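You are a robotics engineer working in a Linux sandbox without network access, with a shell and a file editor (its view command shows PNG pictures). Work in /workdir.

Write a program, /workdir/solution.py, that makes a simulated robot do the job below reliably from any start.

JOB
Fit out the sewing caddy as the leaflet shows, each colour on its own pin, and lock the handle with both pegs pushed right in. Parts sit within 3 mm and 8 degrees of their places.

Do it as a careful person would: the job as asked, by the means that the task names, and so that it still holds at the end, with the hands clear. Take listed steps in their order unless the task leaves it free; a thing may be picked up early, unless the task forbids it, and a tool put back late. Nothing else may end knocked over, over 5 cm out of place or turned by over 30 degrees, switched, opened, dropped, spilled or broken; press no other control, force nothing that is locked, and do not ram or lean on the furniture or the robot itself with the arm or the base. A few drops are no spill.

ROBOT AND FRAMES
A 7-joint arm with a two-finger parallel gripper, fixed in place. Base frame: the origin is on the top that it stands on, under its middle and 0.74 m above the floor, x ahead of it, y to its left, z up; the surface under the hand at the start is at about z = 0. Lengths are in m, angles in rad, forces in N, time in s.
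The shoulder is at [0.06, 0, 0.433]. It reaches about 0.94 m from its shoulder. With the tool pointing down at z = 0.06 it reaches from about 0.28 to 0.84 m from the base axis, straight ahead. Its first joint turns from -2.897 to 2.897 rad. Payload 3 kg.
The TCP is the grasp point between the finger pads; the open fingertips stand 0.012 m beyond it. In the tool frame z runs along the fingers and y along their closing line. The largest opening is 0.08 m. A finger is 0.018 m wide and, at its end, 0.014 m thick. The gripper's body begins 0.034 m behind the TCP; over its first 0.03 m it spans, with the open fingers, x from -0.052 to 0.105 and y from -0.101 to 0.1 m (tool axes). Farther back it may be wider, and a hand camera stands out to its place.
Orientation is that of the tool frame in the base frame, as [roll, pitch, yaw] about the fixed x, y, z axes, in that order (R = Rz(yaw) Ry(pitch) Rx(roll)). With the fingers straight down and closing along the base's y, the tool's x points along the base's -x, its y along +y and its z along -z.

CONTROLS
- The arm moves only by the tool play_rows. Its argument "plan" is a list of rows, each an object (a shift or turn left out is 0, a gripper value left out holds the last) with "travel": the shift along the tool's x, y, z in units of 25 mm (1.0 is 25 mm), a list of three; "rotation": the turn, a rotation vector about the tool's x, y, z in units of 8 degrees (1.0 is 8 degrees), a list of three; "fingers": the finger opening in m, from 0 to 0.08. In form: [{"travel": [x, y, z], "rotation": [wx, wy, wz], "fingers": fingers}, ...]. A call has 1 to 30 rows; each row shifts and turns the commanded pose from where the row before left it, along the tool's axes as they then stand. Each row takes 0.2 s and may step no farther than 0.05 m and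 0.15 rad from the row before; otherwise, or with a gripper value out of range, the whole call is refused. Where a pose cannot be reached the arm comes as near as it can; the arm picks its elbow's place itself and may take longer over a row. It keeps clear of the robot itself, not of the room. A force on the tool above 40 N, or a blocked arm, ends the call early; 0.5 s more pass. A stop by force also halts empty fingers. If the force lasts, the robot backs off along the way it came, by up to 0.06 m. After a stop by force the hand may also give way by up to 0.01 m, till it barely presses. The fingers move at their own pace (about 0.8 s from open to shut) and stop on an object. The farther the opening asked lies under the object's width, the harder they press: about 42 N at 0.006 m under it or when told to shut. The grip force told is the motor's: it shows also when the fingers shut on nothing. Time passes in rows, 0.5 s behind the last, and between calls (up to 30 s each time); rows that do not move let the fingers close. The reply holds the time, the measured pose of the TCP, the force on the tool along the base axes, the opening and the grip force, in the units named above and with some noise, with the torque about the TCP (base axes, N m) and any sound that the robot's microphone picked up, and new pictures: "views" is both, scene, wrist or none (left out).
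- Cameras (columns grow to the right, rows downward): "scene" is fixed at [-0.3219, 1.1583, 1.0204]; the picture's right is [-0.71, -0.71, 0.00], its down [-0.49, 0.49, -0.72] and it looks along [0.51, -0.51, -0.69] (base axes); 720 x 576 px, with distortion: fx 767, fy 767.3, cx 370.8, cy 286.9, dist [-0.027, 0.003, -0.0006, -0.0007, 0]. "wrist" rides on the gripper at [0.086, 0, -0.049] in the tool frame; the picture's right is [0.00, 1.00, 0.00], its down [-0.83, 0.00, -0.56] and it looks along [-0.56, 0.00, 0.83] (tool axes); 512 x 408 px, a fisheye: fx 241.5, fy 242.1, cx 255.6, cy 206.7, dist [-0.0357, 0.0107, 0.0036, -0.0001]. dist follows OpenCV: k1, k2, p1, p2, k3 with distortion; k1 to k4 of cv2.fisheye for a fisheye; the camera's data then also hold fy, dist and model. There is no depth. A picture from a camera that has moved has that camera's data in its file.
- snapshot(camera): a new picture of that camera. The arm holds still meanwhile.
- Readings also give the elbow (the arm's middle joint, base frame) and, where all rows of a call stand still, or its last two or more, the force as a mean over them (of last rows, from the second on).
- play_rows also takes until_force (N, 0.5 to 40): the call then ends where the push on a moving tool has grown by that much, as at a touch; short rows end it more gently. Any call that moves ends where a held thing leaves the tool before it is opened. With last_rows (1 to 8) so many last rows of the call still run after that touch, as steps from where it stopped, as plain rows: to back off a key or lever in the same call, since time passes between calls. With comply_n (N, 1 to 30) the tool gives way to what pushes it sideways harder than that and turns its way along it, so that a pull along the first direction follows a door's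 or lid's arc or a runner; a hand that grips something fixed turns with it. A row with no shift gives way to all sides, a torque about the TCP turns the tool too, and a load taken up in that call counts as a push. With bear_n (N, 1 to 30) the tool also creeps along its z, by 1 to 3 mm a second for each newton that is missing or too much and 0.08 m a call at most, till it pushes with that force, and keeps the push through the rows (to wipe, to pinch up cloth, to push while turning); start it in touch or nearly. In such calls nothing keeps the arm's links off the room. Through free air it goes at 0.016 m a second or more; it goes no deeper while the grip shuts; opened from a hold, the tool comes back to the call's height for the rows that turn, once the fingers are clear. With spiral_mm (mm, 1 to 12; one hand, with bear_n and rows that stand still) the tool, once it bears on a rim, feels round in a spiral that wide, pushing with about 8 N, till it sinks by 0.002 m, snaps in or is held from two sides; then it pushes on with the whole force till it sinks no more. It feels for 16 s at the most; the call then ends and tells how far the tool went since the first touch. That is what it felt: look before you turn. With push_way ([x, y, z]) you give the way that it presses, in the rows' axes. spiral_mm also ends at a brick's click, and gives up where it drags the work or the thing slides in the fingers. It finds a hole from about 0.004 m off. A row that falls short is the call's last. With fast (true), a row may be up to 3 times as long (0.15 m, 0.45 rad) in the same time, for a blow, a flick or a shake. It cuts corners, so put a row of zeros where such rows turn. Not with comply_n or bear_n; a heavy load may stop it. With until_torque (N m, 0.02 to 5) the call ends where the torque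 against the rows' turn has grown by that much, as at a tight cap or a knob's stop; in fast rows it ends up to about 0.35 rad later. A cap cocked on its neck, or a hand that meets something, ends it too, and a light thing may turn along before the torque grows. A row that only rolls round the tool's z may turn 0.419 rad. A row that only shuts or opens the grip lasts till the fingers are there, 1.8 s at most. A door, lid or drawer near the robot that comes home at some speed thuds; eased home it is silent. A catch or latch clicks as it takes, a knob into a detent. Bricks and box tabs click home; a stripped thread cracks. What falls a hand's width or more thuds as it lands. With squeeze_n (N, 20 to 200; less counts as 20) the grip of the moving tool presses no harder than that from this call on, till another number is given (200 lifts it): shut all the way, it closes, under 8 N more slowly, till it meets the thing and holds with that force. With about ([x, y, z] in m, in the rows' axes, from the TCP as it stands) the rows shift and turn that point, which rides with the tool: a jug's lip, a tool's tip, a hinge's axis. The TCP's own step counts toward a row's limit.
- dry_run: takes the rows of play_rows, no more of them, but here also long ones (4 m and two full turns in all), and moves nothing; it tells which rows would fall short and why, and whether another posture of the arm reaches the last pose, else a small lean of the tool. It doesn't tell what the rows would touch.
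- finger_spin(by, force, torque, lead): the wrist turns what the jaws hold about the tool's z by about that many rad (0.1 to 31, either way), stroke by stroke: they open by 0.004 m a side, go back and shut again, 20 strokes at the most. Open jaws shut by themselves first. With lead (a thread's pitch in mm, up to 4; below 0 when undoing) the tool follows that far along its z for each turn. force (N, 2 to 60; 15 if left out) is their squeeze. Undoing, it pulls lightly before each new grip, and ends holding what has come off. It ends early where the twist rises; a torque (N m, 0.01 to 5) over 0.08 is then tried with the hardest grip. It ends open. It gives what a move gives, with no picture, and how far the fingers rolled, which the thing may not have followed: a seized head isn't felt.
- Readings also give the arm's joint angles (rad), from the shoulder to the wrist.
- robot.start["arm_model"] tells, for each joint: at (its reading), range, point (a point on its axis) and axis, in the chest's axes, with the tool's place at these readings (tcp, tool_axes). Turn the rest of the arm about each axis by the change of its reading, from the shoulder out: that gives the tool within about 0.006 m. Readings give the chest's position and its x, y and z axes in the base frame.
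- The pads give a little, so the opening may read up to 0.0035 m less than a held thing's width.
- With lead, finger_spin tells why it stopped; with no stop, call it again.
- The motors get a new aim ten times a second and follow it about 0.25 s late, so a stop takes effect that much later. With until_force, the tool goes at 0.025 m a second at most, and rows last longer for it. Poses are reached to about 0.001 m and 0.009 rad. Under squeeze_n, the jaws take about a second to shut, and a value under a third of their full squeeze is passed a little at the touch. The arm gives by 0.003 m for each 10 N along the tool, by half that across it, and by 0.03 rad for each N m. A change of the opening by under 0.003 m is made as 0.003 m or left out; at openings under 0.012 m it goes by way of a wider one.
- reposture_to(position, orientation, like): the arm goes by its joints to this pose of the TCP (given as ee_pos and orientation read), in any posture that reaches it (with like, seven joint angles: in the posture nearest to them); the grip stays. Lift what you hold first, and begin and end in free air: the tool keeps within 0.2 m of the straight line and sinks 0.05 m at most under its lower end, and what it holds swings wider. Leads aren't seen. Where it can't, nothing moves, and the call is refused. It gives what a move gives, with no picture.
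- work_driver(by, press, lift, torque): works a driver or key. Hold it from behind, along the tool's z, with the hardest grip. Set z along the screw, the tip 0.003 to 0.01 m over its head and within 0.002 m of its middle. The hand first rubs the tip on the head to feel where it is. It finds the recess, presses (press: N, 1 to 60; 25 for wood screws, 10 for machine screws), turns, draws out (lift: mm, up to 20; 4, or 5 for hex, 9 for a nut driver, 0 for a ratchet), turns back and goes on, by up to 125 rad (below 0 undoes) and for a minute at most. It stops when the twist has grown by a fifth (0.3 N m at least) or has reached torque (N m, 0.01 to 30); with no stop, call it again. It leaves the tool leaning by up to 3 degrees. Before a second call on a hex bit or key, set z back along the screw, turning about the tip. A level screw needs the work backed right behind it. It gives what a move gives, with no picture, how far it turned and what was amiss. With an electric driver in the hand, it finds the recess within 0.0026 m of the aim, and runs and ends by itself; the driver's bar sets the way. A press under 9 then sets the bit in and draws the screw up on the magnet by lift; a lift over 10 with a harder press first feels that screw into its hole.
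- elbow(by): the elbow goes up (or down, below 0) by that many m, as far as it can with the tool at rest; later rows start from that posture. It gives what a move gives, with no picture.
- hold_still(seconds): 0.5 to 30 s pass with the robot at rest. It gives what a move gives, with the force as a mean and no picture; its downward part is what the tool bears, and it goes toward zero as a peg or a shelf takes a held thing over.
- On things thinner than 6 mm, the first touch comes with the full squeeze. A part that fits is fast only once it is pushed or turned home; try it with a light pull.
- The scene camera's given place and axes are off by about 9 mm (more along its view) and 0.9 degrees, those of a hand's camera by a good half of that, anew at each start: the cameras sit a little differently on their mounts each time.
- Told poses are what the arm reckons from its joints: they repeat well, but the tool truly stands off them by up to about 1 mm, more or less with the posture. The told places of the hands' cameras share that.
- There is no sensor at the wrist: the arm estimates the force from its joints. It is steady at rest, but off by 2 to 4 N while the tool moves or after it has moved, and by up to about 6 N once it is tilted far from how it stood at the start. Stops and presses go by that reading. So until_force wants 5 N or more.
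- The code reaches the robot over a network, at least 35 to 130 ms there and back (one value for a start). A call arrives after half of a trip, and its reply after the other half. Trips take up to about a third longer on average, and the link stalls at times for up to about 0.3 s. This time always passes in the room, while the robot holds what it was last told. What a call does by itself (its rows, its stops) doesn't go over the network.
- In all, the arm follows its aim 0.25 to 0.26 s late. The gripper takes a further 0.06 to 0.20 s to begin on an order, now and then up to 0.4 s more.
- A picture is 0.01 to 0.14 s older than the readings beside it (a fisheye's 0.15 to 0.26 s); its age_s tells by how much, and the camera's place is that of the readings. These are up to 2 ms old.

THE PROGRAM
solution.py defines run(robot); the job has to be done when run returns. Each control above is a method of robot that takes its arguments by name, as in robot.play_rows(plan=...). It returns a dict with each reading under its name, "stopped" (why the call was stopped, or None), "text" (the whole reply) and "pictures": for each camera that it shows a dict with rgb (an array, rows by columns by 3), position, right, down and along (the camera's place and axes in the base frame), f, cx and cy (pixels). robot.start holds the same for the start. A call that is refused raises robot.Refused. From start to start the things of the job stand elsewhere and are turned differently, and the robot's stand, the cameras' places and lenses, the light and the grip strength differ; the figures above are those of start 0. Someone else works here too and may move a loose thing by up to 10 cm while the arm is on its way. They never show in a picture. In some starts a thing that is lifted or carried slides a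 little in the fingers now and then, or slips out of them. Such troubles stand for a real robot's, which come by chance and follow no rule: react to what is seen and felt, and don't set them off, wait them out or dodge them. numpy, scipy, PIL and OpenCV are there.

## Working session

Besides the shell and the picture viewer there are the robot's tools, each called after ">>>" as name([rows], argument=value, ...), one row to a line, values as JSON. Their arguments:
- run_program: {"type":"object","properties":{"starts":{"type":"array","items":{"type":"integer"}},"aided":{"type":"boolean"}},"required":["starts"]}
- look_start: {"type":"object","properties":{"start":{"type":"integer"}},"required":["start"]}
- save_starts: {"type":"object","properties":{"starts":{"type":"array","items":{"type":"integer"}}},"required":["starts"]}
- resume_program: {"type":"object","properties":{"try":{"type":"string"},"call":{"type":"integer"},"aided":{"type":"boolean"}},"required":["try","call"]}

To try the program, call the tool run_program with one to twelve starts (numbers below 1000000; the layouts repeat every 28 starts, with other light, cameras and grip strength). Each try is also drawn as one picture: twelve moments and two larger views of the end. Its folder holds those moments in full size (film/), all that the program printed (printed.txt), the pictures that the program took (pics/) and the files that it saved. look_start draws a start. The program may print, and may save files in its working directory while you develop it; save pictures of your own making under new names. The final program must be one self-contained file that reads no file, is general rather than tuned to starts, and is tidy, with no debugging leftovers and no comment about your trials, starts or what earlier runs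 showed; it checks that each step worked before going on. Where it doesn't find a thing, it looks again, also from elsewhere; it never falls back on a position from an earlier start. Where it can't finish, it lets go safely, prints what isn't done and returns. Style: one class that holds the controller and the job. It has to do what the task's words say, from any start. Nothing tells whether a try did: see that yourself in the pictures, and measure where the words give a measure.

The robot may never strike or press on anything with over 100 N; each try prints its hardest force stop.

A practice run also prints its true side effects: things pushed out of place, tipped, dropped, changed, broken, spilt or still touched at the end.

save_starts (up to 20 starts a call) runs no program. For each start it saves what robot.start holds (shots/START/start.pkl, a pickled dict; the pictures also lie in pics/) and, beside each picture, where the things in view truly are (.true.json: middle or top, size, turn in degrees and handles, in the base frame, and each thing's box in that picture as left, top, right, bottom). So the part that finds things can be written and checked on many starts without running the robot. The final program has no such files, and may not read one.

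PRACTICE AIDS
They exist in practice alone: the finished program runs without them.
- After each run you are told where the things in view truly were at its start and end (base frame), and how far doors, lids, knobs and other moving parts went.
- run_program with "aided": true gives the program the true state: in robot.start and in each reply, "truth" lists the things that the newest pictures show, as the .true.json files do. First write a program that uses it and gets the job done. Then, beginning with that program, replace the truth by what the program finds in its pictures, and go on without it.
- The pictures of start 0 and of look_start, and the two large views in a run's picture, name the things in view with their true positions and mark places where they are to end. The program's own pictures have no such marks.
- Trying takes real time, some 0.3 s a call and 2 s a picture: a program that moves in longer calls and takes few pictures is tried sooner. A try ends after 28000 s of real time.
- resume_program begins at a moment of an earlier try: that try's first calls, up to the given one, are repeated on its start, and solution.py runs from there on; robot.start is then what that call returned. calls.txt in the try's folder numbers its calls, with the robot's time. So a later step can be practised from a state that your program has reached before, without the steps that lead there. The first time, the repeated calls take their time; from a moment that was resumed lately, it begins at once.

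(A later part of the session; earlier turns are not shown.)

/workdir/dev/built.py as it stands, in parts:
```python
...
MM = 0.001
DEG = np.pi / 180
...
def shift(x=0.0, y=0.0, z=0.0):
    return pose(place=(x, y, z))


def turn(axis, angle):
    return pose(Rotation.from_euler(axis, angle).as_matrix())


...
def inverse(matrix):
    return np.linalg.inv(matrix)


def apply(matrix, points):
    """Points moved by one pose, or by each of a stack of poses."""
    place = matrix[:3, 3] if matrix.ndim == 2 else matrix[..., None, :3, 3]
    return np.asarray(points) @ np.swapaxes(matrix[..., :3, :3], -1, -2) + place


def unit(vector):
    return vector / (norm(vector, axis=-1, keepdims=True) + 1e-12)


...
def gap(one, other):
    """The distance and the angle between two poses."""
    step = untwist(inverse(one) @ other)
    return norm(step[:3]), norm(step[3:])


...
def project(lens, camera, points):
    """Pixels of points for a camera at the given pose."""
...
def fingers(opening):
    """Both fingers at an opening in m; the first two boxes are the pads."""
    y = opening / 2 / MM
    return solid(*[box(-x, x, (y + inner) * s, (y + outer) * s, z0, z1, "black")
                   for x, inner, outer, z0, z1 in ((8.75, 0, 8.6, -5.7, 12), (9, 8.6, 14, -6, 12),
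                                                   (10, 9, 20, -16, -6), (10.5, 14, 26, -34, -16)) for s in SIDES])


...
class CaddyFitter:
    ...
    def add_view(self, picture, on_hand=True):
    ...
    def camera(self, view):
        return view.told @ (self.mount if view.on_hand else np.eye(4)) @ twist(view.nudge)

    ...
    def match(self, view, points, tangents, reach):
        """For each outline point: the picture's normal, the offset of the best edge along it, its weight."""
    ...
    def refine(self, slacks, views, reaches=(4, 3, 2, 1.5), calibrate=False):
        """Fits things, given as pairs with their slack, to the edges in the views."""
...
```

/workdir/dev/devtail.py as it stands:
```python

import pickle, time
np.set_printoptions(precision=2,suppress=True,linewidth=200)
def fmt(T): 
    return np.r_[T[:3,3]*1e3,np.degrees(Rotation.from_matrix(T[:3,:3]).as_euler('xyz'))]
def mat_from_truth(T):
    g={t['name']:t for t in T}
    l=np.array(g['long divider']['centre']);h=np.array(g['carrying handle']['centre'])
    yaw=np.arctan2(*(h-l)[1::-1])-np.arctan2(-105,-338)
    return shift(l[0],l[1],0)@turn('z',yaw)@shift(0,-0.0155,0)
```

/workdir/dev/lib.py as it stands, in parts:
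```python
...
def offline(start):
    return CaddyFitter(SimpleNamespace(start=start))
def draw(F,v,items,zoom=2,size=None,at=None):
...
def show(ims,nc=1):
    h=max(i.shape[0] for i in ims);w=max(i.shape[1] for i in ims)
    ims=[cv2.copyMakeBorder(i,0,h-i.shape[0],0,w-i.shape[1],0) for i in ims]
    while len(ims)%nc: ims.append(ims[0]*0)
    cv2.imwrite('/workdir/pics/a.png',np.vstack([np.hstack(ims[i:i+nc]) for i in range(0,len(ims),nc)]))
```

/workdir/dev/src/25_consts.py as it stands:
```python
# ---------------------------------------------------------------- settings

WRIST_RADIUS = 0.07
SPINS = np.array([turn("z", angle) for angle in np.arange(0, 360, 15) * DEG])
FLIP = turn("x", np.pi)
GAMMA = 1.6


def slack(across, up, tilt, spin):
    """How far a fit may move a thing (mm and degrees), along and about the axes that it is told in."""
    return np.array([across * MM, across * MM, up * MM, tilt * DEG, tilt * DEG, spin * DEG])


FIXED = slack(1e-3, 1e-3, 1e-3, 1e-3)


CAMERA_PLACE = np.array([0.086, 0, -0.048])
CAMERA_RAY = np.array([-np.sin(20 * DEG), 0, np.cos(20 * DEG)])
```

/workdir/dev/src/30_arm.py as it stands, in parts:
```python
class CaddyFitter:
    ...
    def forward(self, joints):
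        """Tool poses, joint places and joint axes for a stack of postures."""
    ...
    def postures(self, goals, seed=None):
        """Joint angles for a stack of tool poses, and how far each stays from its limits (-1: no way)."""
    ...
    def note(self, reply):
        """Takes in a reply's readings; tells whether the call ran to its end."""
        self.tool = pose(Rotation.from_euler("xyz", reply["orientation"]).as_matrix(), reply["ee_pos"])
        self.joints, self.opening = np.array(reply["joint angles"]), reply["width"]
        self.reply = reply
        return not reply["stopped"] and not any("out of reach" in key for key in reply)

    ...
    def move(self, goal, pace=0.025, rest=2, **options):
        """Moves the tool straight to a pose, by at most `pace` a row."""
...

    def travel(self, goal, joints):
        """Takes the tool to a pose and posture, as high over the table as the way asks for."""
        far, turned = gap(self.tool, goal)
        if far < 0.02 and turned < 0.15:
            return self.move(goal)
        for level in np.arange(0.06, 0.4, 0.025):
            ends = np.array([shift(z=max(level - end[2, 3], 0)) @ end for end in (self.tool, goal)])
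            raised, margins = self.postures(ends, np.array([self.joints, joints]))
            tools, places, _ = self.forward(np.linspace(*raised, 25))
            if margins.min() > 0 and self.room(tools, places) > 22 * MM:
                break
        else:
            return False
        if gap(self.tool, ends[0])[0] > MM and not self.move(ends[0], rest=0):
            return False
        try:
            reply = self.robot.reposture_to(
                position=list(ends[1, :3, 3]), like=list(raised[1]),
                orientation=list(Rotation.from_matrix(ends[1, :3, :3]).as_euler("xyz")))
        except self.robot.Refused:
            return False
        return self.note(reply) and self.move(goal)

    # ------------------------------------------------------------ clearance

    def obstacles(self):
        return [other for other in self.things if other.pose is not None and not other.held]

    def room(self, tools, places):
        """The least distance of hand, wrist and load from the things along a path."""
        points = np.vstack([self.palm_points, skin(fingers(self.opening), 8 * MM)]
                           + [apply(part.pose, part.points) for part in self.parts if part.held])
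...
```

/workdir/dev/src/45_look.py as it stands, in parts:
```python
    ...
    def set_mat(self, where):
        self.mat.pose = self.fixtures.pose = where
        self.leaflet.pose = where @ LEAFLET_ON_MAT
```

>>> run_program(starts=[4,5,6,7,8,10,11,12,14,15,16,17], aided=true)

```text
start 4: the program ran to its end; ended at 51 s after 33 calls; force stops 0; side effects: none; picture: runs/009_start4/film.png
truly, at the start (base frame, m): sewing caddy middle [0.278, 0.5, 0.042], turned -90.0 degrees; long divider middle [0.433, 0.5, 0.027], turned -90.0 degrees; cross divider middle [0.373, 0.775, 0.027], turned 0.0 degrees; cross divider middle [0.373, 0.715, 0.027], turned 0.0 degrees; red cotton reel middle [0.337, 0.22, 0.035], turned 27.0 degrees; orange cotton reel middle [0.075, 0.283, 0.026], turned 78.0 degrees; yellow cotton reel middle [0.438, 0.225, 0.035], turned -90.0 degrees; green cotton reel middle [0.363, 0.29, 0.035], turned -90.0 degrees; blue cotton reel middle [0.361, 0.161, 0.035], turned 135.0 degrees; purple cotton reel middle [0.416, 0.305, 0.035], turned 7.0 degrees; wound bobbin middle [0.262, 0.238, 0.015], turned 13.0 degrees; pincushion middle [0.213, 0.185, 0.038], turned -90.0 degrees; needle case middle [0.428, 0.16, 0.046], turned -90.0 degrees; steel thimble middle [0.384, 0.213, 0.021], turned -34.0 degrees; carrying handle middle [0.328, 0.838, 0.072], turned 0.0 degrees; locking peg middle [0.19, 0.755, 0.018], turned 12.0 degrees
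truly, at the end (base frame, m): sewing caddy middle [0.278, 0.5, 0.042], turned -90.0 degrees; long divider middle [0.433, 0.5, 0.027], turned -90.0 degrees; cross divider middle [0.373, 0.775, 0.027], turned 0.0 degrees; cross divider middle [0.373, 0.715, 0.027], turned 0.0 degrees; red cotton reel middle [0.337, 0.22, 0.035], turned 27.0 degrees; orange cotton reel middle [0.075, 0.283, 0.026], turned 78.0 degrees; yellow cotton reel middle [0.438, 0.225, 0.035], turned -90.0 degrees; green cotton reel middle [0.363, 0.29, 0.035], turned -90.0 degrees; blue cotton reel middle [0.361, 0.161, 0.035], turned 135.0 degrees; purple cotton reel middle [0.416, 0.305, 0.035], turned 7.0 degrees; wound bobbin middle [0.262, 0.238, 0.015], turned 13.0 degrees; pincushion middle [0.213, 0.185, 0.038], turned -90.0 degrees; needle case middle [0.428, 0.16, 0.046], turned -90.0 degrees; steel thimble middle [0.384, 0.213, 0.021], turned -34.0 degrees; carrying handle middle [0.328, 0.838, 0.072], turned 0.0 degrees; locking peg middle [0.19, 0.755, 0.018], turned 12.0 degrees
50.8

start 5: the program ran to its end; ended at 54 s after 33 calls; force stops 0; side effects: none; picture: runs/009_start5/film.png
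truly, at the start (base frame, m): sewing caddy middle [0.5, -0.228, 0.042], turned 180.0 degrees; long divider middle [0.5, -0.383, 0.027], turned 180.0 degrees; cross divider middle [0.775, -0.323, 0.027], turned -90.0 degrees; cross divider middle [0.715, -0.323, 0.027], turned -90.0 degrees; red cotton reel middle [0.225, -0.313, 0.035], turned 180.0 degrees; orange cotton reel middle [0.301, -0.287, 0.035], turned 100.0 degrees; yellow cotton reel middle [0.253, -0.386, 0.035], turned 131.0 degrees; green cotton reel middle [0.414, -0.032, 0.026], turned 60.0 degrees; blue cotton reel middle [0.212, -0.262, 0.035], turned 0.0 degrees; purple cotton reel middle [0.342, -0.366, 0.035], turned -166.0 degrees; wound bobbin middle [0.17, -0.249, 0.015], turned -82.0 degrees; pincushion middle [0.185, -0.163, 0.038], turned 180.0 degrees; needle case middle [0.145, -0.349, 0.046], turned 23.0 degrees; steel thimble middle [0.113, -0.254, 0.01], turned 86.0 degrees; carrying handle middle [0.838, -0.278, 0.072], turned -90.0 degrees; locking peg middle [0.722, -0.111, 0.018], turned 8.0 degrees
truly, at the end (base frame, m): sewing caddy middle [0.5, -0.228, 0.042], turned 180.0 degrees; long divider middle [0.5, -0.383, 0.027], turned 180.0 degrees; cross divider middle [0.775, -0.323, 0.027], turned -90.0 degrees; cross divider middle [0.715, -0.323, 0.027], turned -90.0 degrees; red cotton reel middle [0.225, -0.313, 0.035], turned 180.0 degrees; orange cotton reel middle [0.301, -0.287, 0.035], turned 100.0 degrees; yellow cotton reel middle [0.253, -0.386, 0.035], turned 131.0 degrees; green cotton reel middle [0.414, -0.032, 0.026], turned 60.0 degrees; blue cotton reel middle [0.212, -0.262, 0.035], turned 0.0 degrees; purple cotton reel middle [0.342, -0.366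, 0.035], turned -166.0 degrees; wound bobbin middle [0.17, -0.249, 0.015], turned -82.0 degrees; pincushion middle [0.185, -0.163, 0.038], turned 180.0 degrees; needle case middle [0.145, -0.349, 0.046], turned 23.0 degrees; steel thimble middle [0.113, -0.254, 0.01], turned 86.0 degrees; carrying handle middle [0.838, -0.278, 0.072], turned -90.0 degrees; locking peg middle [0.722, -0.111, 0.018], turned 8.0 degrees
53.5

start 6: the program ran to its end; ended at 53 s after 33 calls; force stops 0; side effects: none; picture: runs/009_start6/film.png
truly, at the start (base frame, m): sewing caddy middle [0.534, -0.201, 0.038], turned 87.0 degrees; long divider middle [0.5, -0.383, 0.027], turned 180.0 degrees; cross divider middle [0.775, -0.323, 0.027], turned -90.0 degrees; cross divider middle [0.715, -0.323, 0.027], turned -90.0 degrees; red cotton reel middle [0.225, -0.313, 0.035], turned 180.0 degrees; orange cotton reel middle [0.275, -0.313, 0.035], turned 135.0 degrees; yellow cotton reel middle [0.211, -0.383, 0.035], turned 154.0 degrees; green cotton reel middle [0.354, -0.017, 0.026], turned 34.0 degrees; blue cotton reel middle [0.225, -0.238, 0.035], turned 180.0 degrees; purple cotton reel middle [0.279, -0.206, 0.035], turned -175.0 degrees; wound bobbin middle [0.179, -0.281, 0.015], turned 125.0 degrees; pincushion middle [0.185, -0.163, 0.038], turned 180.0 degrees; needle case middle [0.1, -0.286, 0.011], turned 95.0 degrees; steel thimble middle [0.179, -0.326, 0.021], turned 83.0 degrees; carrying handle middle [0.838, -0.278, 0.072], turned -90.0 degrees; locking peg middle [0.721, -0.164, 0.026], turned 0.0 degrees
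truly, at the end (base frame, m): sewing caddy middle [0.534, -0.201, 0.038], turned 87.0 degrees; long divider middle [0.5, -0.383, 0.027], turned 180.0 degrees; cross divider middle [0.775, -0.323, 0.027], turned -90.0 degrees; cross divider middle [0.715, -0.323, 0.027], turned -90.0 degrees; red cotton reel middle [0.225, -0.313, 0.035], turned 180.0 degrees; orange cotton reel middle [0.275, -0.313, 0.035], turned 135.0 degrees; yellow cotton reel middle [0.211, -0.383, 0.035], turned 154.0 degrees; green cotton reel middle [0.354, -0.017, 0.026], turned 34.0 degrees; blue cotton reel middle [0.225, -0.238, 0.035], turned 180.0 degrees; purple cotton reel middle [0.279, -0.206, 0.035], turned -175.0 degrees; wound bobbin middle [0.179, -0.281, 0.015], turned 125.0 degrees; pincushion middle [0.185, -0.163, 0.038], turned 180.0 degrees; needle case middle [0.1, -0.286, 0.011], turned 95.0 degrees; steel thimble middle [0.179, -0.326, 0.021], turned 83.0 degrees; carrying handle middle [0.838, -0.278, 0.072], turned -90.0 degrees; locking peg middle [0.721, -0.164, 0.026], turned 0.0 degrees
52.6

start 7: the program ran to its end; ended at 42 s after 27 calls; force stops 0; side effects: none; picture: runs/009_start7/film.png
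truly, at the start (base frame, m): sewing caddy middle [0.278, 0.35, 0.042], turned -90.0 degrees; long divider middle [0.433, 0.35, 0.027], turned -90.0 degrees; cross divider middle [0.373, 0.625, 0.027], turned 0.0 degrees; cross divider middle [0.373, 0.565, 0.027], turned 0.0 degrees; red cotton reel middle [0.394, 0.074, 0.035], turned -1.0 degrees; orange cotton reel middle [0.261, 0.157, 0.035], turned 83.0 degrees; yellow cotton reel middle [0.438, 0.075, 0.035], turned -90.0 degrees; green cotton reel middle [0.363, 0.14, 0.035], turned -90.0 degrees; blue cotton reel middle [0.288, 0.075, 0.035], turned -90.0 degrees; purple cotton reel middle [0.438, 0.14, 0.035], turned -90.0 degrees; wound bobbin middle [0.348, 0.068, 0.015], turned 115.0 degrees; pincushion middle [0.307, -0.024, 0.034], turned -50.0 degrees; needle case middle [0.428, 0.01, 0.046], turned -90.0 degrees; steel thimble middle [0.395, -0.033, 0.01], turned -9.0 degrees; carrying handle middle [0.328, 0.688, 0.072], turned 0.0 degrees; locking peg middle [0.12, 0.579, 0.009], turned 121.0 degrees
truly, at the end (base frame, m): sewing caddy middle [0.278, 0.35, 0.042], turned -90.0 degrees; long divider middle [0.433, 0.35, 0.027], turned -90.0 degrees; cross divider middle [0.373, 0.625, 0.027], turned 0.0 degrees; cross divider middle [0.373, 0.565, 0.027], turned 0.0 degrees; red cotton reel middle [0.394, 0.074, 0.035], turned -1.0 degrees; orange cotton reel middle [0.261, 0.157, 0.035], turned 83.0 degrees; yellow cotton reel middle [0.438, 0.075, 0.035], turned -90.0 degrees; green cotton reel middle [0.363, 0.14, 0.035], turned -90.0 degrees; blue cotton reel middle [0.288, 0.075, 0.035], turned -90.0 degrees; purple cotton reel middle [0.438, 0.14, 0.035], turned -90.0 degrees;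 wound bobbin middle [0.348, 0.068, 0.015], turned 115.0 degrees; pincushion middle [0.307, -0.024, 0.034], turned -50.0 degrees; needle case middle [0.428, 0.01, 0.046], turned -90.0 degrees; steel thimble middle [0.395, -0.033, 0.01], turned -9.0 degrees; carrying handle middle [0.328, 0.688, 0.072], turned 0.0 degrees; locking peg middle [0.12, 0.579, 0.009], turned 121.0 degrees
no view 260 -170 time: 5.3
ee_pos: [0.3731, 0.0142, 0.2154]
orientation: [3.141, -0.351, 2.361]
wrist_force: [1.4, 1.2, -1.1]
mean force: [1.43, 1.19, -1.06]
torque: [0.26, 0.39, -0.04]
width: 0.08
gripper_force: 0.0
joint angles: [-0.04, -0.089, 0.009, 2.815, 0.367, 0.712, 0.435]
elbow: [0.1139, -0.0011, 0.755]
joi
no view 200 -270 time: 42.0
ee_pos: [0.3918, 0.0458, 0.1713]
orientation: [-3.14, -0.262, -2.625]
wrist_force: [1.2, 1.2, -0.3]
mean force: [1.16, 1.14, -0.24]
torque: [0.24, -0.01, -0.16]
width: 0.08
gripper_force: 0.0
joint angles: [0.225, 0.101, -0.068, 2.756, -0.169, 0.536, -0.204]
elbow: [0.1721, 0.02, 0.739]
j
42.0

start 8: the program ran to its end; ended at 18 s after 6 calls; force stops 0; side effects: none; picture: runs/009_start8/film.png
truly, at the start (base frame, m): sewing caddy middle [0.5, -0.228, 0.042], turned 180.0 degrees; long divider middle [0.5, -0.383, 0.027], turned 180.0 degrees; cross divider middle [0.775, -0.323, 0.027], turned -90.0 degrees; cross divider middle [0.715, -0.323, 0.027], turned -90.0 degrees; red cotton reel middle [0.107, -0.256, 0.015], turned 89.0 degrees; orange cotton reel middle [0.307, -0.176, 0.035], turned 9.0 degrees; yellow cotton reel middle [0.247, -0.356, 0.035], turned -84.0 degrees; green cotton reel middle [0.304, -0.335, 0.035], turned 153.0 degrees; blue cotton reel middle [0.239, -0.269, 0.035], turned -99.0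 degrees; purple cotton reel middle [0.29, -0.388, 0.035], turned 180.0 degrees; wound bobbin middle [0.184, -0.259, 0.015], turned -165.0 degrees; pincushion middle [0.185, -0.163, 0.038], turned 180.0 degrees; needle case middle [0.165, -0.33, 0.046], turned -27.0 degrees; steel thimble middle [0.169, -0.22, 0.021], turned 4.0 degrees; carrying handle middle [0.838, -0.278, 0.072], turned -90.0 degrees; locking peg middle [0.737, -0.113, 0.018], turned 17.0 degrees
truly, at the end (base frame, m): sewing caddy middle [0.5, -0.228, 0.042], turned 180.0 degrees; long divider middle [0.5, -0.383, 0.027], turned 180.0 degrees; cross divider middle [0.775, -0.323, 0.027], turned -90.0 degrees; cross divider middle [0.715, -0.323, 0.027], turned -90.0 degrees; red cotton reel middle [0.107, -0.256, 0.015], turned 89.0 degrees; orange cotton reel middle [0.307, -0.176, 0.035], turned 9.0 degrees; yellow cotton reel middle [0.247, -0.356, 0.035], turned -84.0 degrees; green cotton reel middle [0.304, -0.335, 0.035], turned 153.0 degrees; blue cotton reel middle [0.239, -0.269, 0.035], turned -99.0 degrees; purple cotton reel middle [0.29, -0.388, 0.035], turned 180.0 degrees; wound bobbin middle [0.184, -0.259, 0.015], turned -165.0 degrees; pincushion middle [0.185, -0.163, 0.038], turned 180.0 degrees; needle case middle [0.165, -0.33, 0.046], turned -27.0 degrees; steel thimble middle [0.169, -0.22, 0.021], turned 4.0 degrees; carrying handle middle [0.838, -0.278, 0.072], turned -90.0 degrees; locking peg middle [0.737, -0.113, 0.018], turned 17.0 degrees
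0.5296, 0.3441]
orientation: [-3.141, 0.0, -3.142]
wrist_force: [0.0, 0.0, 0.0]
torque: [0.0, 0.0, 0.0]
width: 0.08
gripper_force: 0.0
joint angles: [-1.431, 0.068, 0.0, 2.224, 0.0, 0.85, -1.431]
elbow: [0.0739, -0.1031, 0.743]
chest position: [-0.0001, -0.0, 0.4328]
ches
no view 0 -140 time: 3.9
ee_pos: [0.1344, -0.5296, 0.3441]
orientation: [-3.141, 0.0, -3.142]
wrist_force: [0.0, 0.0, 0.0]
mean force: [-0.01, 0.02, -0.02]
torque: [-0.01, 0.0, 0.01]
width: 0.0499
gripper_force: 0.1
joint angles: [-1.431, 0.068, 0.0, 2.224, 0.0, 0.85, -1.431]
elbow: [0.0739, -0.1031, 0.743]
joints
no view -230 -150 time: 6.5
ee_pos: [0.1344, -0.5296, 0.344]
orientation: [-3.141, 0.0, -3.142]
wrist_force: [-0.1, 0.0, 0.0]
mean force: [-0.02, 0.02, -0.03]
torque: [0.01, 0.0, 0.0]
width: 0.03
gripper_force: 0.0
joint angles: [-1.431, 0.068, 0.0, 2.224, 0.0, 0.85, -1.431]
elbow: [0.0739, -0.1031, 0.743]
joints all
no view -200 -120 time: 9.3
ee_pos: [0.1344, -0.5296, 0.344]
orientation: [-3.141, 0.0, -3.142]
wrist_force: [0.0, 0.0, 0.0]
mean force: [-0.02, -0.02, -0.06]
torque: [0.01, 0.0, -0.01]
width: 0.08
gripper_force: 0.2
joint angles: [-1.431, 0.068, 0.0, 2.224, 0.0, 0.85, -1.431]
elbow: [0.0739, -0.1031, 0.743]
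joints a
no view 0 -140 time: 12.1
ee_pos: [0.1344, -0.5296, 0.3439]
orientation: [-3.141, 0.0, -3.142]
wrist_force: [-0.1, 0.1, -0.1]
mean force: [0.0, 0.02, -0.07]
torque: [-0.01, 0.0, 0.0]
width: 0.0149
gripper_force: 0.1
joint angles: [-1.431, 0.068, 0.0, 2.224, 0.0, 0.85, -1.431]
elbow: [0.0739, -0.1031, 0.743]
joints
no view 30 -140 time: 14.6
ee_pos: [0.1344, -0.5295, 0.3439]
orientation: [-3.141, 0.0, -3.142]
wrist_force: [0.0, 0.1, 0.0]
mean force: [-0.01, 0.06, -0.09]
torque: [0.0, 0.0, 0.01]
width: 0.0
gripper_force: 18.5
joint angles: [-1.431, 0.068, 0.0, 2.224, 0.0, 0.85, -1.431]
elbow: [0.0739, -0.1031, 0.743]
joints al
no view 330 -70 time: 17.8
ee_pos: [0.1344, -0.5295, 0.3438]
orientation: [-3.141, 0.0, -3.142]
wrist_force: [-0.1, 0.1, -0.1]
mean force: [0.01, 0.1, -0.11]
torque: [-0.01, 0.0, 0.0]
width: 0.0795
gripper_force: 0.1
joint angles: [-1.431, 0.068, 0.0, 2.224, 0.0, 0.85, -1.431]
elbow: [0.0739, -0.1031, 0.743]
joints
no view 200 -270 time: 17.8
ee_pos: [0.1344, -0.5295, 0.3438]
orientation: [-3.141, 0.0, -3.142]
wrist_force: [-0.1, 0.1, -0.1]
mean force: [0.01, 0.1, -0.11]
torque: [-0.01, 0.0, 0.0]
width: 0.0795
gripper_force: 0.1
joint angles: [-1.431, 0.068, 0.0, 2.224, 0.0, 0.85, -1.431]
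elbow: [0.0739, -0.1031, 0.743]
joints
17.8

start 10: the program ran to its end; ended at 52 s after 33 calls; force stops 0; side effects: none; picture: runs/009_start10/film.png
truly, at the start (base frame, m): sewing caddy middle [0.5, -0.228, 0.042], turned 180.0 degrees; long divider middle [0.5, -0.383, 0.027], turned 180.0 degrees; cross divider middle [0.775, -0.323, 0.027], turned -90.0 degrees; cross divider middle [0.715, -0.323, 0.027], turned -90.0 degrees; red cotton reel middle [0.225, -0.313, 0.035], turned 180.0 degrees; orange cotton reel middle [0.365, -0.073, 0.015], turned 175.0 degrees; yellow cotton reel middle [0.194, -0.372, 0.035], turned 158.0 degrees; green cotton reel middle [0.282, -0.338, 0.035], turned 163.0 degrees; blue cotton reel middle [0.252, -0.254, 0.035], turned 17.0 degrees; purple cotton reel middle [0.308, -0.215, 0.035], turned -62.0 degrees; wound bobbin middle [0.19, -0.222, 0.015], turned -106.0 degrees; pincushion middle [0.185, -0.163, 0.038], turned 180.0 degrees; needle case middle [0.097, -0.351, 0.011], turned 89.0 degrees; steel thimble middle [0.237, -0.366, 0.021], turned -93.0 degrees; carrying handle middle [0.838, -0.278, 0.072], turned -90.0 degrees; locking peg middle [0.737, -0.126, 0.018], turned -105.0 degrees
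truly, at the end (base frame, m): sewing caddy middle [0.5, -0.228, 0.042], turned 180.0 degrees; long divider middle [0.5, -0.383, 0.027], turned 180.0 degrees; cross divider middle [0.775, -0.323, 0.027], turned -90.0 degrees; cross divider middle [0.715, -0.323, 0.027], turned -90.0 degrees; red cotton reel middle [0.225, -0.313, 0.035], turned 180.0 degrees; orange cotton reel middle [0.365, -0.073, 0.015], turned 175.0 degrees; yellow cotton reel middle [0.194, -0.372, 0.035], turned 158.0 degrees; green cotton reel middle [0.282, -0.338, 0.035], turned 163.0 degrees; blue cotton reel middle [0.252, -0.254, 0.035], turned 17.0 degrees; purple cotton reel middle [0.308, -0.215, 0.035], turned -62.0 degrees; wound bobbin middle [0.19, -0.222, 0.015], turned -106.0 degrees; pincushion middle [0.185, -0.163, 0.038], turned 180.0 degrees; needle case middle [0.097, -0.351, 0.011], turned 89.0 degrees; steel thimble middle [0.237, -0.366, 0.021], turned -93.0 degrees; carrying handle middle [0.838, -0.278, 0.072], turned -90.0 degrees; locking peg middle [0.737, -0.126, 0.018], turned -105.0 degrees
52.2

start 11: the program ran to its end; ended at 50 s after 33 calls; force stops 0; side effects: none; picture: runs/009_start11/film.png
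truly, at the start (base frame, m): sewing caddy middle [0.275, 0.488, 0.042], turned 90.0 degrees; long divider middle [0.433, 0.5, 0.027], turned -90.0 degrees; cross divider middle [0.373, 0.775, 0.027], turned 0.0 degrees; cross divider middle [0.373, 0.715, 0.027], turned 0.0 degrees; red cotton reel middle [0.343, 0.241, 0.035], turned -42.0 degrees; orange cotton reel middle [0.427, 0.288, 0.035], turned -49.0 degrees; yellow cotton reel middle [0.438, 0.225, 0.035], turned -90.0 degrees; green cotton reel middle [0.432, 0.339, 0.035], turned -167.0 degrees; blue cotton reel middle [0.284, 0.252, 0.035], turned 125.0 degrees; purple cotton reel middle [0.166, 0.289, 0.035], turned -121.0 degrees; wound bobbin middle [0.31, 0.176, 0.015], turned 177.0 degrees; pincushion middle [0.213, 0.185, 0.038], turned -90.0 degrees; needle case middle [0.428, 0.16, 0.046], turned -90.0 degrees; steel thimble middle [0.365, 0.116, 0.01], turned 9.0 degrees; carrying handle middle [0.328, 0.838, 0.072], turned 0.0 degrees; locking peg middle [0.182, 0.733, 0.018], turned 123.0 degrees
truly, at the end (base frame, m): sewing caddy middle [0.275, 0.488, 0.042], turned 90.0 degrees; long divider middle [0.433, 0.5, 0.027], turned -90.0 degrees; cross divider middle [0.373, 0.775, 0.027], turned 0.0 degrees; cross divider middle [0.373, 0.715, 0.027], turned 0.0 degrees; red cotton reel middle [0.343, 0.241, 0.035], turned -42.0 degrees; orange cotton reel middle [0.427, 0.288, 0.035], turned -49.0 degrees; yellow cotton reel middle [0.438, 0.225, 0.035], turned -90.0 degrees; green cotton reel middle [0.432, 0.339, 0.035], turned -167.0 degrees; blue cotton reel middle [0.284, 0.252, 0.035], turned 125.0 degrees; purple cotton reel middle [0.166, 0.289, 0.035], turned -121.0 degrees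; wound bobbin middle [0.31, 0.176, 0.015], turned 177.0 degrees; pincushion middle [0.213, 0.185, 0.038], turned -90.0 degrees; needle case middle [0.428, 0.16, 0.046], turned -90.0 degrees; steel thimble middle [0.365, 0.116, 0.01], turned 9.0 degrees; carrying handle middle [0.328, 0.838, 0.072], turned 0.0 degrees; locking peg middle [0.182, 0.733, 0.018], turned 123.0 degrees
49.8

start 12: the program ran to its end; ended at 50 s after 33 calls; force stops 0; side effects: none; picture: runs/009_start12/film.png
truly, at the start (base frame, m): sewing caddy middle [0.25, 0.555, 0.042], turned -166.0 degrees; long divider middle [0.433, 0.5, 0.027], turned -90.0 degrees; cross divider middle [0.373, 0.775, 0.027], turned 0.0 degrees; cross divider middle [0.373, 0.715, 0.027], turned 0.0 degrees; red cotton reel middle [0.341, 0.219, 0.035], turned 88.0 degrees; orange cotton reel middle [0.21, 0.314, 0.035], turned -81.0 degrees; yellow cotton reel middle [0.418, 0.242, 0.035], turned 18.0 degrees; green cotton reel middle [0.366, 0.337, 0.035], turned -121.0 degrees; blue cotton reel middle [0.288, 0.225, 0.035], turned -90.0 degrees; purple cotton reel middle [0.297, 0.298, 0.035], turned 70.0 degrees; wound bobbin middle [0.293, 0.16, 0.015], turned -90.0 degrees; pincushion middle [0.213, 0.185, 0.038], turned -90.0 degrees; needle case middle [0.401, 0.195, 0.046], turned -6.0 degrees; steel thimble middle [0.336, 0.099, 0.012], turned -170.0 degrees; carrying handle middle [0.328, 0.838, 0.072], turned 0.0 degrees; locking peg middle [0.214, 0.721, 0.026], turned 90.0 degrees
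truly, at the end (base frame, m): sewing caddy middle [0.25, 0.555, 0.042], turned -166.0 degrees; long divider middle [0.433, 0.5, 0.027], turned -90.0 degrees; cross divider middle [0.373, 0.775, 0.027], turned 0.0 degrees; cross divider middle [0.373, 0.715, 0.027], turned 0.0 degrees; red cotton reel middle [0.341, 0.219, 0.035], turned 88.0 degrees; orange cotton reel middle [0.21, 0.314, 0.035], turned -81.0 degrees; yellow cotton reel middle [0.418, 0.242, 0.035], turned 18.0 degrees; green cotton reel middle [0.366, 0.337, 0.035], turned -121.0 degrees; blue cotton reel middle [0.288, 0.225, 0.035], turned -90.0 degrees; purple cotton reel middle [0.297, 0.298, 0.035], turned 70.0 degrees; wound bobbin middle [0.293, 0.16, 0.015], turned -90.0 degrees; pincushion middle [0.213, 0.185, 0.038], turned -90.0 degrees; needle case middle [0.401, 0.195, 0.046], turned -6.0 degrees; steel thimble middle [0.336, 0.099, 0.012], turned -170.0 degrees; carrying handle middle [0.328, 0.838, 0.072], turned 0.0 degrees; locking peg middle [0.214, 0.721, 0.026], turned 90.0 degrees
50.4

start 14: the program ran to its end; ended at 54 s after 33 calls; force stops 0; side effects: none; picture: runs/009_start14/film.png
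truly, at the start (base frame, m): sewing caddy middle [0.497, -0.189, 0.042], turned -148.0 degrees; long divider middle [0.5, -0.376, 0.027], turned -180.0 degrees; cross divider middle [0.775, -0.316, 0.027], turned -90.0 degrees; cross divider middle [0.715, -0.316, 0.027], turned -90.0 degrees; red cotton reel middle [0.253, -0.324, 0.035], turned 44.0 degrees; orange cotton reel middle [0.274, -0.39, 0.035], turned 167.0 degrees; yellow cotton reel middle [0.225, -0.381, 0.035], turned -180.0 degrees; green cotton reel middle [0.282, -0.071, 0.014], turned 180.0 degrees; blue cotton reel middle [0.229, -0.268, 0.035], turned -54.0 degrees; purple cotton reel middle [0.328, -0.38, 0.035], turned -55.0 degrees; wound bobbin middle [0.22, -0.22, 0.015], turned -15.0 degrees; pincushion middle [0.185, -0.156, 0.038], turned -180.0 degrees; needle case middle [0.176, -0.342, 0.046], turned 11.0 degrees; steel thimble middle [0.16, -0.301, 0.021], turned -180.0 degrees; carrying handle middle [0.838, -0.271, 0.072], turned -90.0 degrees; locking peg middle [0.721, -0.157, 0.026], turned 0.0 degrees
truly, at the end (base frame, m): sewing caddy middle [0.497, -0.189, 0.042], turned -148.0 degrees; long divider middle [0.5, -0.376, 0.027], turned -180.0 degrees; cross divider middle [0.775, -0.316, 0.027], turned -90.0 degrees; cross divider middle [0.715, -0.316, 0.027], turned -90.0 degrees; red cotton reel middle [0.253, -0.324, 0.035], turned 44.0 degrees; orange cotton reel middle [0.274, -0.39, 0.035], turned 167.0 degrees; yellow cotton reel middle [0.225, -0.381, 0.035], turned -180.0 degrees; green cotton reel middle [0.282, -0.071, 0.014], turned 180.0 degrees; blue cotton reel middle [0.229, -0.268, 0.035], turned -54.0 degrees; purple cotton reel middle [0.328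, -0.38, 0.035], turned -55.0 degrees; wound bobbin middle [0.22, -0.22, 0.015], turned -15.0 degrees; pincushion middle [0.185, -0.156, 0.038], turned -180.0 degrees; needle case middle [0.176, -0.342, 0.046], turned 11.0 degrees; steel thimble middle [0.16, -0.301, 0.021], turned -180.0 degrees; carrying handle middle [0.838, -0.271, 0.072], turned -90.0 degrees; locking peg middle [0.721, -0.157, 0.026], turned 0.0 degrees
54.1

start 15: the program ran to its end; ended at 53 s after 33 calls; force stops 0; side effects: none; picture: runs/009_start15/film.png
truly, at the start (base frame, m): sewing caddy middle [0.465, -0.192, 0.042], turned -69.0 degrees; long divider middle [0.5, -0.383, 0.027], turned 180.0 degrees; cross divider middle [0.775, -0.323, 0.027], turned -90.0 degrees; cross divider middle [0.715, -0.323, 0.027], turned -90.0 degrees; red cotton reel middle [0.225, -0.313, 0.035], turned 180.0 degrees; orange cotton reel middle [0.29, -0.225, 0.035], turned 3.0 degrees; yellow cotton reel middle [0.225, -0.388, 0.035], turned 180.0 degrees; green cotton reel middle [0.293, -0.341, 0.035], turned -152.0 degrees; blue cotton reel middle [0.234, -0.254, 0.035], turned -54.0 degrees; purple cotton reel middle [0.302, -0.399, 0.035], turned -95.0 degrees; wound bobbin middle [0.132, -0.21, 0.011], turned -14.0 degrees; pincushion middle [0.185, -0.163, 0.038], turned 180.0 degrees; needle case middle [0.124, -0.393, 0.037], turned 80.0 degrees; steel thimble middle [0.16, -0.308, 0.021], turned 180.0 degrees; carrying handle middle [0.838, -0.278, 0.072], turned -90.0 degrees; locking peg middle [0.721, -0.164, 0.026], turned 0.0 degrees
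truly, at the end (base frame, m): sewing caddy middle [0.465, -0.192, 0.042], turned -69.0 degrees; long divider middle [0.5, -0.383, 0.027], turned 180.0 degrees; cross divider middle [0.775, -0.323, 0.027], turned -90.0 degrees; cross divider middle [0.715, -0.323, 0.027], turned -90.0 degrees; red cotton reel middle [0.225, -0.313, 0.035], turned 180.0 degrees; orange cotton reel middle [0.29, -0.225, 0.035], turned 3.0 degrees; yellow cotton reel middle [0.225, -0.388, 0.035], turned 180.0 degrees; green cotton reel middle [0.293, -0.341, 0.035], turned -152.0 degrees; blue cotton reel middle [0.234, -0.254, 0.035], turned -54.0 degrees; purple cotton reel middle [0.302, -0.399, 0.035], turned -95.0 degrees; wound bobbin middle [0.132, -0.21, 0.011], turned -14.0 degrees; pincushion middle [0.185, -0.163, 0.038], turned 180.0 degrees; needle case middle [0.124, -0.393, 0.037], turned 80.0 degrees; steel thimble middle [0.16, -0.308, 0.021], turned 180.0 degrees; carrying handle middle [0.838, -0.278, 0.072], turned -90.0 degrees; locking peg middle [0.721, -0.164, 0.026], turned 0.0 degrees
52.5

start 16: the program ran to its end; ended at 53 s after 33 calls; force stops 0; side effects: none; picture: runs/009_start16/film.png
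truly, at the start (base frame, m): sewing caddy middle [0.278, 0.5, 0.042], turned -90.0 degrees; long divider middle [0.433, 0.5, 0.027], turned -90.0 degrees; cross divider middle [0.373, 0.775, 0.027], turned 0.0 degrees; cross divider middle [0.373, 0.715, 0.027], turned 0.0 degrees; red cotton reel middle [0.363, 0.225, 0.035], turned -90.0 degrees; orange cotton reel middle [0.31, 0.313, 0.035], turned 76.0 degrees; yellow cotton reel middle [0.438, 0.225, 0.035], turned -90.0 degrees; green cotton reel middle [0.117, 0.392, 0.014], turned 93.0 degrees; blue cotton reel middle [0.309, 0.242, 0.035], turned 87.0 degrees; purple cotton reel middle [0.43, 0.344, 0.035], turned 109.0 degrees; wound bobbin middle [0.273, 0.163, 0.015], turned -10.0 degrees; pincushion middle [0.213, 0.185, 0.038], turned -90.0 degrees; needle case middle [0.428, 0.16, 0.046], turned -90.0 degrees; steel thimble middle [0.352, 0.182, 0.021], turned 135.0 degrees; carrying handle middle [0.328, 0.838, 0.072], turned 0.0 degrees; locking peg middle [0.146, 0.736, 0.009], turned -87.0 degrees
truly, at the end (base frame, m): sewing caddy middle [0.278, 0.5, 0.042], turned -90.0 degrees; long divider middle [0.433, 0.5, 0.027], turned -90.0 degrees; cross divider middle [0.373, 0.775, 0.027], turned 0.0 degrees; cross divider middle [0.373, 0.715, 0.027], turned 0.0 degrees; red cotton reel middle [0.363, 0.225, 0.035], turned -90.0 degrees; orange cotton reel middle [0.31, 0.313, 0.035], turned 76.0 degrees; yellow cotton reel middle [0.438, 0.225, 0.035], turned -90.0 degrees; green cotton reel middle [0.117, 0.392, 0.014], turned 93.0 degrees; blue cotton reel middle [0.309, 0.242, 0.035], turned 87.0 degrees; purple cotton reel middle [0.43, 0.344, 0.035], turned 109.0 degrees; wound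 bobbin middle [0.273, 0.163, 0.015], turned -10.0 degrees; pincushion middle [0.213, 0.185, 0.038], turned -90.0 degrees; needle case middle [0.428, 0.16, 0.046], turned -90.0 degrees; steel thimble middle [0.352, 0.182, 0.021], turned 135.0 degrees; carrying handle middle [0.328, 0.838, 0.072], turned 0.0 degrees; locking peg middle [0.146, 0.736, 0.009], turned -87.0 degrees
53.4

start 17: the program ran to its end; ended at 53 s after 33 calls; force stops 0; side effects: none; picture: runs/009_start17/film.png
truly, at the start (base frame, m): sewing caddy middle [0.5, -0.228, 0.042], turned 180.0 degrees; long divider middle [0.5, -0.383, 0.027], turned 180.0 degrees; cross divider middle [0.775, -0.323, 0.027], turned -90.0 degrees; cross divider middle [0.715, -0.323, 0.027], turned -90.0 degrees; red cotton reel middle [0.202, -0.335, 0.035], turned 45.0 degrees; orange cotton reel middle [0.421, -0.045, 0.026], turned 170.0 degrees; yellow cotton reel middle [0.225, -0.388, 0.035], turned 180.0 degrees; green cotton reel middle [0.343, -0.393, 0.035], turned -21.0 degrees; blue cotton reel middle [0.215, -0.221, 0.035], turned -170.0 degrees; purple cotton reel middle [0.455, -0.346, 0.035], turned -178.0 degrees; wound bobbin middle [0.132, -0.261, 0.011], turned 164.0 degrees; pincushion middle [0.185, -0.163, 0.038], turned 180.0 degrees; needle case middle [0.145, -0.339, 0.046], turned 149.0 degrees; steel thimble middle [0.153, -0.218, 0.021], turned 124.0 degrees; carrying handle middle [0.838, -0.278, 0.072], turned -90.0 degrees; locking peg middle [0.753, -0.122, 0.018], turned -171.0 degrees
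truly, at the end (base frame, m): sewing caddy middle [0.5, -0.228, 0.042], turned 180.0 degrees; long divider middle [0.5, -0.383, 0.027], turned 180.0 degrees; cross divider middle [0.775, -0.323, 0.027], turned -90.0 degrees; cross divider middle [0.715, -0.323, 0.027], turned -90.0 degrees; red cotton reel middle [0.202, -0.335, 0.035], turned 45.0 degrees; orange cotton reel middle [0.421, -0.045, 0.026], turned 170.0 degrees; yellow cotton reel middle [0.225, -0.388, 0.035], turned 180.0 degrees; green cotton reel middle [0.343, -0.393, 0.035], turned -21.0 degrees; blue cotton reel middle [0.215, -0.221, 0.035], turned -170.0 degrees; purple cotton reel middle [0.455, -0.346, 0.035], turned -178.0 degrees; wound bobbin middle [0.132, -0.261, 0.011], turned 164.0 degrees; pincushion middle [0.185, -0.163, 0.038], turned 180.0 degrees; needle case middle [0.145, -0.339, 0.046], turned 149.0 degrees; steel thimble middle [0.153, -0.218, 0.021], turned 124.0 degrees; carrying handle middle [0.838, -0.278, 0.072], turned -90.0 degrees; locking peg middle [0.753, -0.122, 0.018], turned -171.0 degrees
53.2
```

```bash
cd /workdir/dev
python - <<'E'
s=open('/workdir/dev/src/30_arm.py').read()
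old=s[s.index('    def travel('):s.index('    # ------------------------------------------------------------ clearance')]
new='''    def travel(self, goal, joints):
        """Takes the tool to a pose and posture, by the least detour that leaves enough room."""
        far, turned = gap(self.tool, goal)
        if far < 0.02 and turned < 0.15:
            return self.move(goal)
        hub = HUB if self.mat.pose is None else apply(self.mat.pose, (0, -0.2, 0))
        for level, inward in DETOURS:
            tops = [shift(z=max(level - end[2, 3], 0)) @ end for end in (self.tool, goal)]
            ends = np.array([shift(*inward * unit((hub - top[:3, 3])[:2])) @ top for top in tops])
            raised, margins = self.postures(ends, np.array([self.joints, joints]))
            tools, places, _ = self.forward(np.linspace(*raised, 25))
            if margins.min() > 0 and self.room(tools, places) > 22 * MM:
                break
        else:
            return False
        if not all(gap(self.tool, stop)[0] < 2 * MM or self.move(stop, rest=0) for stop in (tops[0], ends[0])):
            return False
        try:
            reply = self.robot.reposture_to(
                position=list(ends[1, :3, 3]), like=list(raised[1]),
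                orientation=list(Rotation.from_matrix(ends[1, :3, :3]).as_euler("xyz")))
        except self.robot.Refused:
            return False
        return self.note(reply) and (not inward or self.move(tops[1], rest=0)) and self.move(goal)

'''
open('/workdir/dev/src/30_arm.py','w').write(s.replace(old,new))
s=open('/workdir/dev/src/25_consts.py').read()
s=s.replace('GAMMA = 1.6\n','''GAMMA = 1.6
HUB = np.array([0.4, 0, 0])
DETOURS = [(level, 0) for level in np.arange(0.06, 0.3, 0.025)] + [(0.25, 0.05), (0.3, 0.1), (0.35, 0.2)]
''')
open('/workdir/dev/src/25_consts.py','w').write(s)
E
cat >> lib.py <<'E'
exec(open('/workdir/dev/devtail.py').read())
SURVEYS={int(f.split('start')[1].split('/')[0]):f for f in sorted(glob.glob('/workdir/runs/00[89]_start*/log.pkl')) if 'start8' not in f}
def truth(r):
    T=r['truth'];return T['things'] if isinstance(T,dict) else T
def load(s):
    L=pickle.load(open(SURVEYS[s],'rb'));F=offline(L[0]);V=[]
    for r in L[1:]:
        F.note(r);V.append(F.add_view(r['pictures']['wrist']));V[-1].opening=r['width']
    return F,V,L
def caddy_truth(T):
    c=[t for t in T if t['name']=='sewing caddy'][0]
    return shift(*c['centre'])@turn('z',c['yaw']*DEG)@shift(z=-0.033)
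E
cat > t5.py <<'E'
from lib import *
out={}
for s in sorted(SURVEYS):
    F,V,L=load(s);T=truth(L[0]);M=mat_from_truth(T);F.set_mat(M);F.caddy.pose=C=caddy_truth(T)
    for v in V: v.fingers.shape=fingers(v.opening)
    import lib
    m=F.match
    F.match=lambda view,P,t,reach:(lambda r:(r[0],r[1],r[2]*(norm(P-view.tool[:3,3],axis=1)>0.07)))(m(view,P,t,reach))
    F.refine([(F.caddy,slack(1,1,2,.5)),(F.mat,slack(1,.5,.1,.1)),(F.leaflet,slack(1,1,.1,.1))],V,(12,9,6,4),True)
    F.refine([(F.caddy,slack(3,3,2,2)),(F.mat,slack(3,3,.5,.5)),(F.leaflet,slack(3,3,1,1))],V,(3,2,1.5,1.5),True)
    print(s,'mount',fmt(F.mount),'dcaddy',fmt(inverse(C)@F.caddy.pose),'dmat',fmt(inverse(M)@F.mat.pose),'nud',(np.std([v.nudge for v in V],0)*1e3).round(1),flush=True)
    out[s]=F.mount,F.mat.pose,F.caddy.pose
pickle.dump(out,open('cal0.pkl','wb'))
E
OMP_NUM_THREADS=1 python t5.py
```

```text
0 mount [-2.23  2.42  6.73  0.23 -0.23 -0.45] dcaddy [-0.21 -0.14 -1.21  0.02  0.17  0.01] dmat [-0.03  2.77 -2.25 -0.2   0.06 -0.01] nud [0.1 0.1 0.1 0.4 0.4 0.4]
1 mount [ 1.77  0.95  3.21 -0.03 -0.09  0.09] dcaddy [ 0.81 -0.48  0.39 -0.12 -0.02  0.03] dmat [-1.03  3.37 -0.59 -0.17  0.04  0.03] nud [0.1 0.1 0.1 0.5 0.6 0.5]
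4 mount [ 0.17  1.38 -4.47  0.58  0.03 -0.1 ] dcaddy [-0.94 -0.32 -0.1  -0.08  0.1   0.02] dmat [-0.78  2.64 -0.92 -0.15  0.09 -0.  ] nud [0.1 0.1 0.2 0.3 0.3 0.3]
5 mount [ 2.86 -1.51  1.62 -0.03  0.5  -0.17] dcaddy [ 0.28 -1.13  0.62  0.13  0.17  0.24] dmat [1.07 1.06 0.82 0.11 0.38 0.15] nud [0.7 0.7 1.2 1.8 1.8 1.3]
6 mount [-1.83  3.67  4.78  0.27 -0.42 -0.46] dcaddy [-0.58 -0.36 -1.4   0.41  1.56 -0.01] dmat [-1.41 -1.46 -2.11 -0.07 -0.35 -0.21] nud [0.4 0.3 0.3 1.1 1.3 1.1]
7 mount [-1.56  2.24  4.48  0.19 -0.14 -0.29] dcaddy [ 0.56 -0.46 -0.01 -0.09 -0.02 -0.08] dmat [ 0.6   2.51 -1.17 -0.27 -0.04 -0.05] nud [0.  0.1 0.2 0.4 0.3 0.5]
10 mount [ 1.53 -2.79 -7.2  -0.19 -0.14 -0.03] dcaddy [ 0.74  0.69 -1.11 -0.09 -0.   -0.11] dmat [ 0.65  3.58 -1.96 -0.01 -0.13 -0.08] nud [0.1 0.1 0.2 0.4 0.5 0.4]
11 mount [ 1.93 -0.17  0.11 -0.15  0.61  0.14] dcaddy [-0.47  0.04 -0.71 -0.06 -0.    0.34] dmat [ 0.67  2.86 -1.58 -0.23  0.09 -0.06] nud [0.1 0.1 0.1 0.6 0.4 0.5]
12 mount [ 0.94  0.12 -2.12  0.53 -0.16  0.14] dcaddy [-0.36 -0.39 -0.69 -0.    0.05 -0.25] dmat [-0.49  3.01 -1.11 -0.13 -0.04 -0.04] nud [0.1 0.1 0.1 0.6 0.3 0.4]
14 mount [-0.93  4.5  -8.13  0.21 -0.42 -0.05] dcaddy [ 0.16 -0.4  -0.91 -0.02 -0.05 -0.16] dmat [-0.1   2.47 -1.47 -0.02 -0.11  0.06] nud [0.  0.1 0.1 0.4 0.4 0.2]
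15 mount [ 1.75  4.93 -6.08 -0.02 -0.19  0.19] dcaddy [-1.1  -0.26 -1.96 -0.16  0.03  0.34] dmat [ 0.12  1.93 -2.47 -0.13 -0.16  0.08] nud [0.1 0.1 0.1 0.3 0.6 0.5]
16 mount [ 1.48  3.02 -4.54 -0.35 -0.67 -0.51] dcaddy [ 0.47 -0.92 -1.29 -0.28  0.04 -0.07] dmat [ 0.57  2.16 -1.72 -0.14 -0.08 -0.05] nud [0.2 0.  0.2 0.4 0.6 0.2]
17 mount [-0.54  3.82 -6.05 -0.24 -0.16  0.37] dcaddy [ 0.55 -0.84  0.33 -0.2  -0.06 -0.07] dmat [ 0.37  2.06 -0.67 -0.16 -0.15 -0.05] nud [0.1 0.1 0.1 0.3 0.5 0.5]
```

```bash
cd /workdir/dev; cat > t6.py <<'E'
from lib import *
from scipy.optimize import least_squares
cal=pickle.load(open('cal0.pkl','rb'));D=[]
for s in sorted(cal):
    if s in (5,6):continue
    F,V,L=load(s);D.append((F,V,cal[s][0]))
def segs(p,o):
    xa,za,y1,y2,xc=p;zc=-5.6
    S=np.array([[(xa,2,za),(xa,6.5,za)],[(xa,y1,za-2),(xa,y2,za-15)],[(xc,5.5,zc),(xc,2,zc)]])*MM
    S[...,1]+=o/2
    S=np.vstack([S,S*(1,-1,1)]);t=np.linspace(0,1,4)[None,:,None]
    return (S[:,:1]+t*(S[:,1:]-S[:,:1])).reshape(-1,3),np.repeat(unit(S[:,1]-S[:,0]),4,0)
z=np.r_[8.75,11,8,8,-8.75,np.zeros(3*len(D))]
for reach in (6,4,3,2):
    T=[]
    for k,(F,V,m) in enumerate(D):
        F.mount=shift(*z[5+3*k:8+3*k]*MM)@m
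        for v in V:
            P,t=segs(z[:5],v.opening);P=apply(v.tool,P);n,off,w=F.match(v,P,t@v.tool[:3,:3].T,reach)
            T.append((k,v,n,(project(v.lens,F.camera(v),P)*n).sum(1)+off,w))
    def res(z):
        return np.concatenate([w*((project(v.lens,v.told@shift(*z[5+3*k:8+3*k]*MM)@D[k][2],apply(v.tool,segs(z[:5],v.opening)[0]))*n).sum(1)-m) for k,v,n,m,w in T]+[z[5:]*0.3])
    r=least_squares(res,z,loss='soft_l1',f_scale=0.3,x_scale=1.,method='trf',max_nfev=15,diff_step=None);z=r.x
    print(z[:5],np.median(np.abs(r.fun)),flush=True)
R=r.fun[:-3*len(D)].reshape(-1,6,4);print(np.median(R,0).T,np.median(np.abs(R),(0,2)))
print(z[5:].reshape(-1,3).T)
ims=[]
for k,v,*_ in T[::7][:12]:
    F=D[k][0];F.mount=shift(*z[5+3*k:8+3*k]*MM)@D[k][2];im=draw(F,v,[],3)
    for u in project(v.lens,F.camera(v),apply(v.tool,segs(z[:5],v.opening)[0])):cv2.circle(im,tuple(np.round(((u+0.5)*3-0.5)*4).astype(int)),6,(0,255,0),-1,cv2.LINE_AA,2)
    ims.append(im[780:1080,330:830])
show(ims,4)
E
OMP_NUM_THREADS=1 python t6.py
```

```text
[ 9.82  9.49  8.64  8.78 -7.37] 0.6213806676918807
[ 9.89  9.39  8.73  8.64 -7.22] 0.5572828586420542
[ 9.87  9.46  8.77  8.58 -7.08] 0.5383290211550502
[ 9.86  9.37  8.77  8.59 -7.26] 0.47104177249610757
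[[ 0.07  0.03 -0.02 -0.08 -0.03  0.04]
 [ 0.05  0.    0.03 -0.04  0.    0.  ]
 [-0.   -0.15  0.03 -0.08  0.18  0.04]
 [-0.11  0.    0.03  0.01 -0.2   0.  ]] [0.52 0.58 0.43 0.45 0.63 0.33]
[[-0.24 -0.47 -0.63 -0.02 -0.16 -0.16 -0.49 -0.57  0.06 -0.37 -0.41]
 [ 0.2  -0.76 -0.35 -0.37 -0.05 -0.09 -0.45 -0.12 -0.07 -0.09 -0.57]
 [-0.57  0.46  0.61  0.7  -0.33  0.28  0.28 -0.   -0.6  -0.59  1.33]]
```

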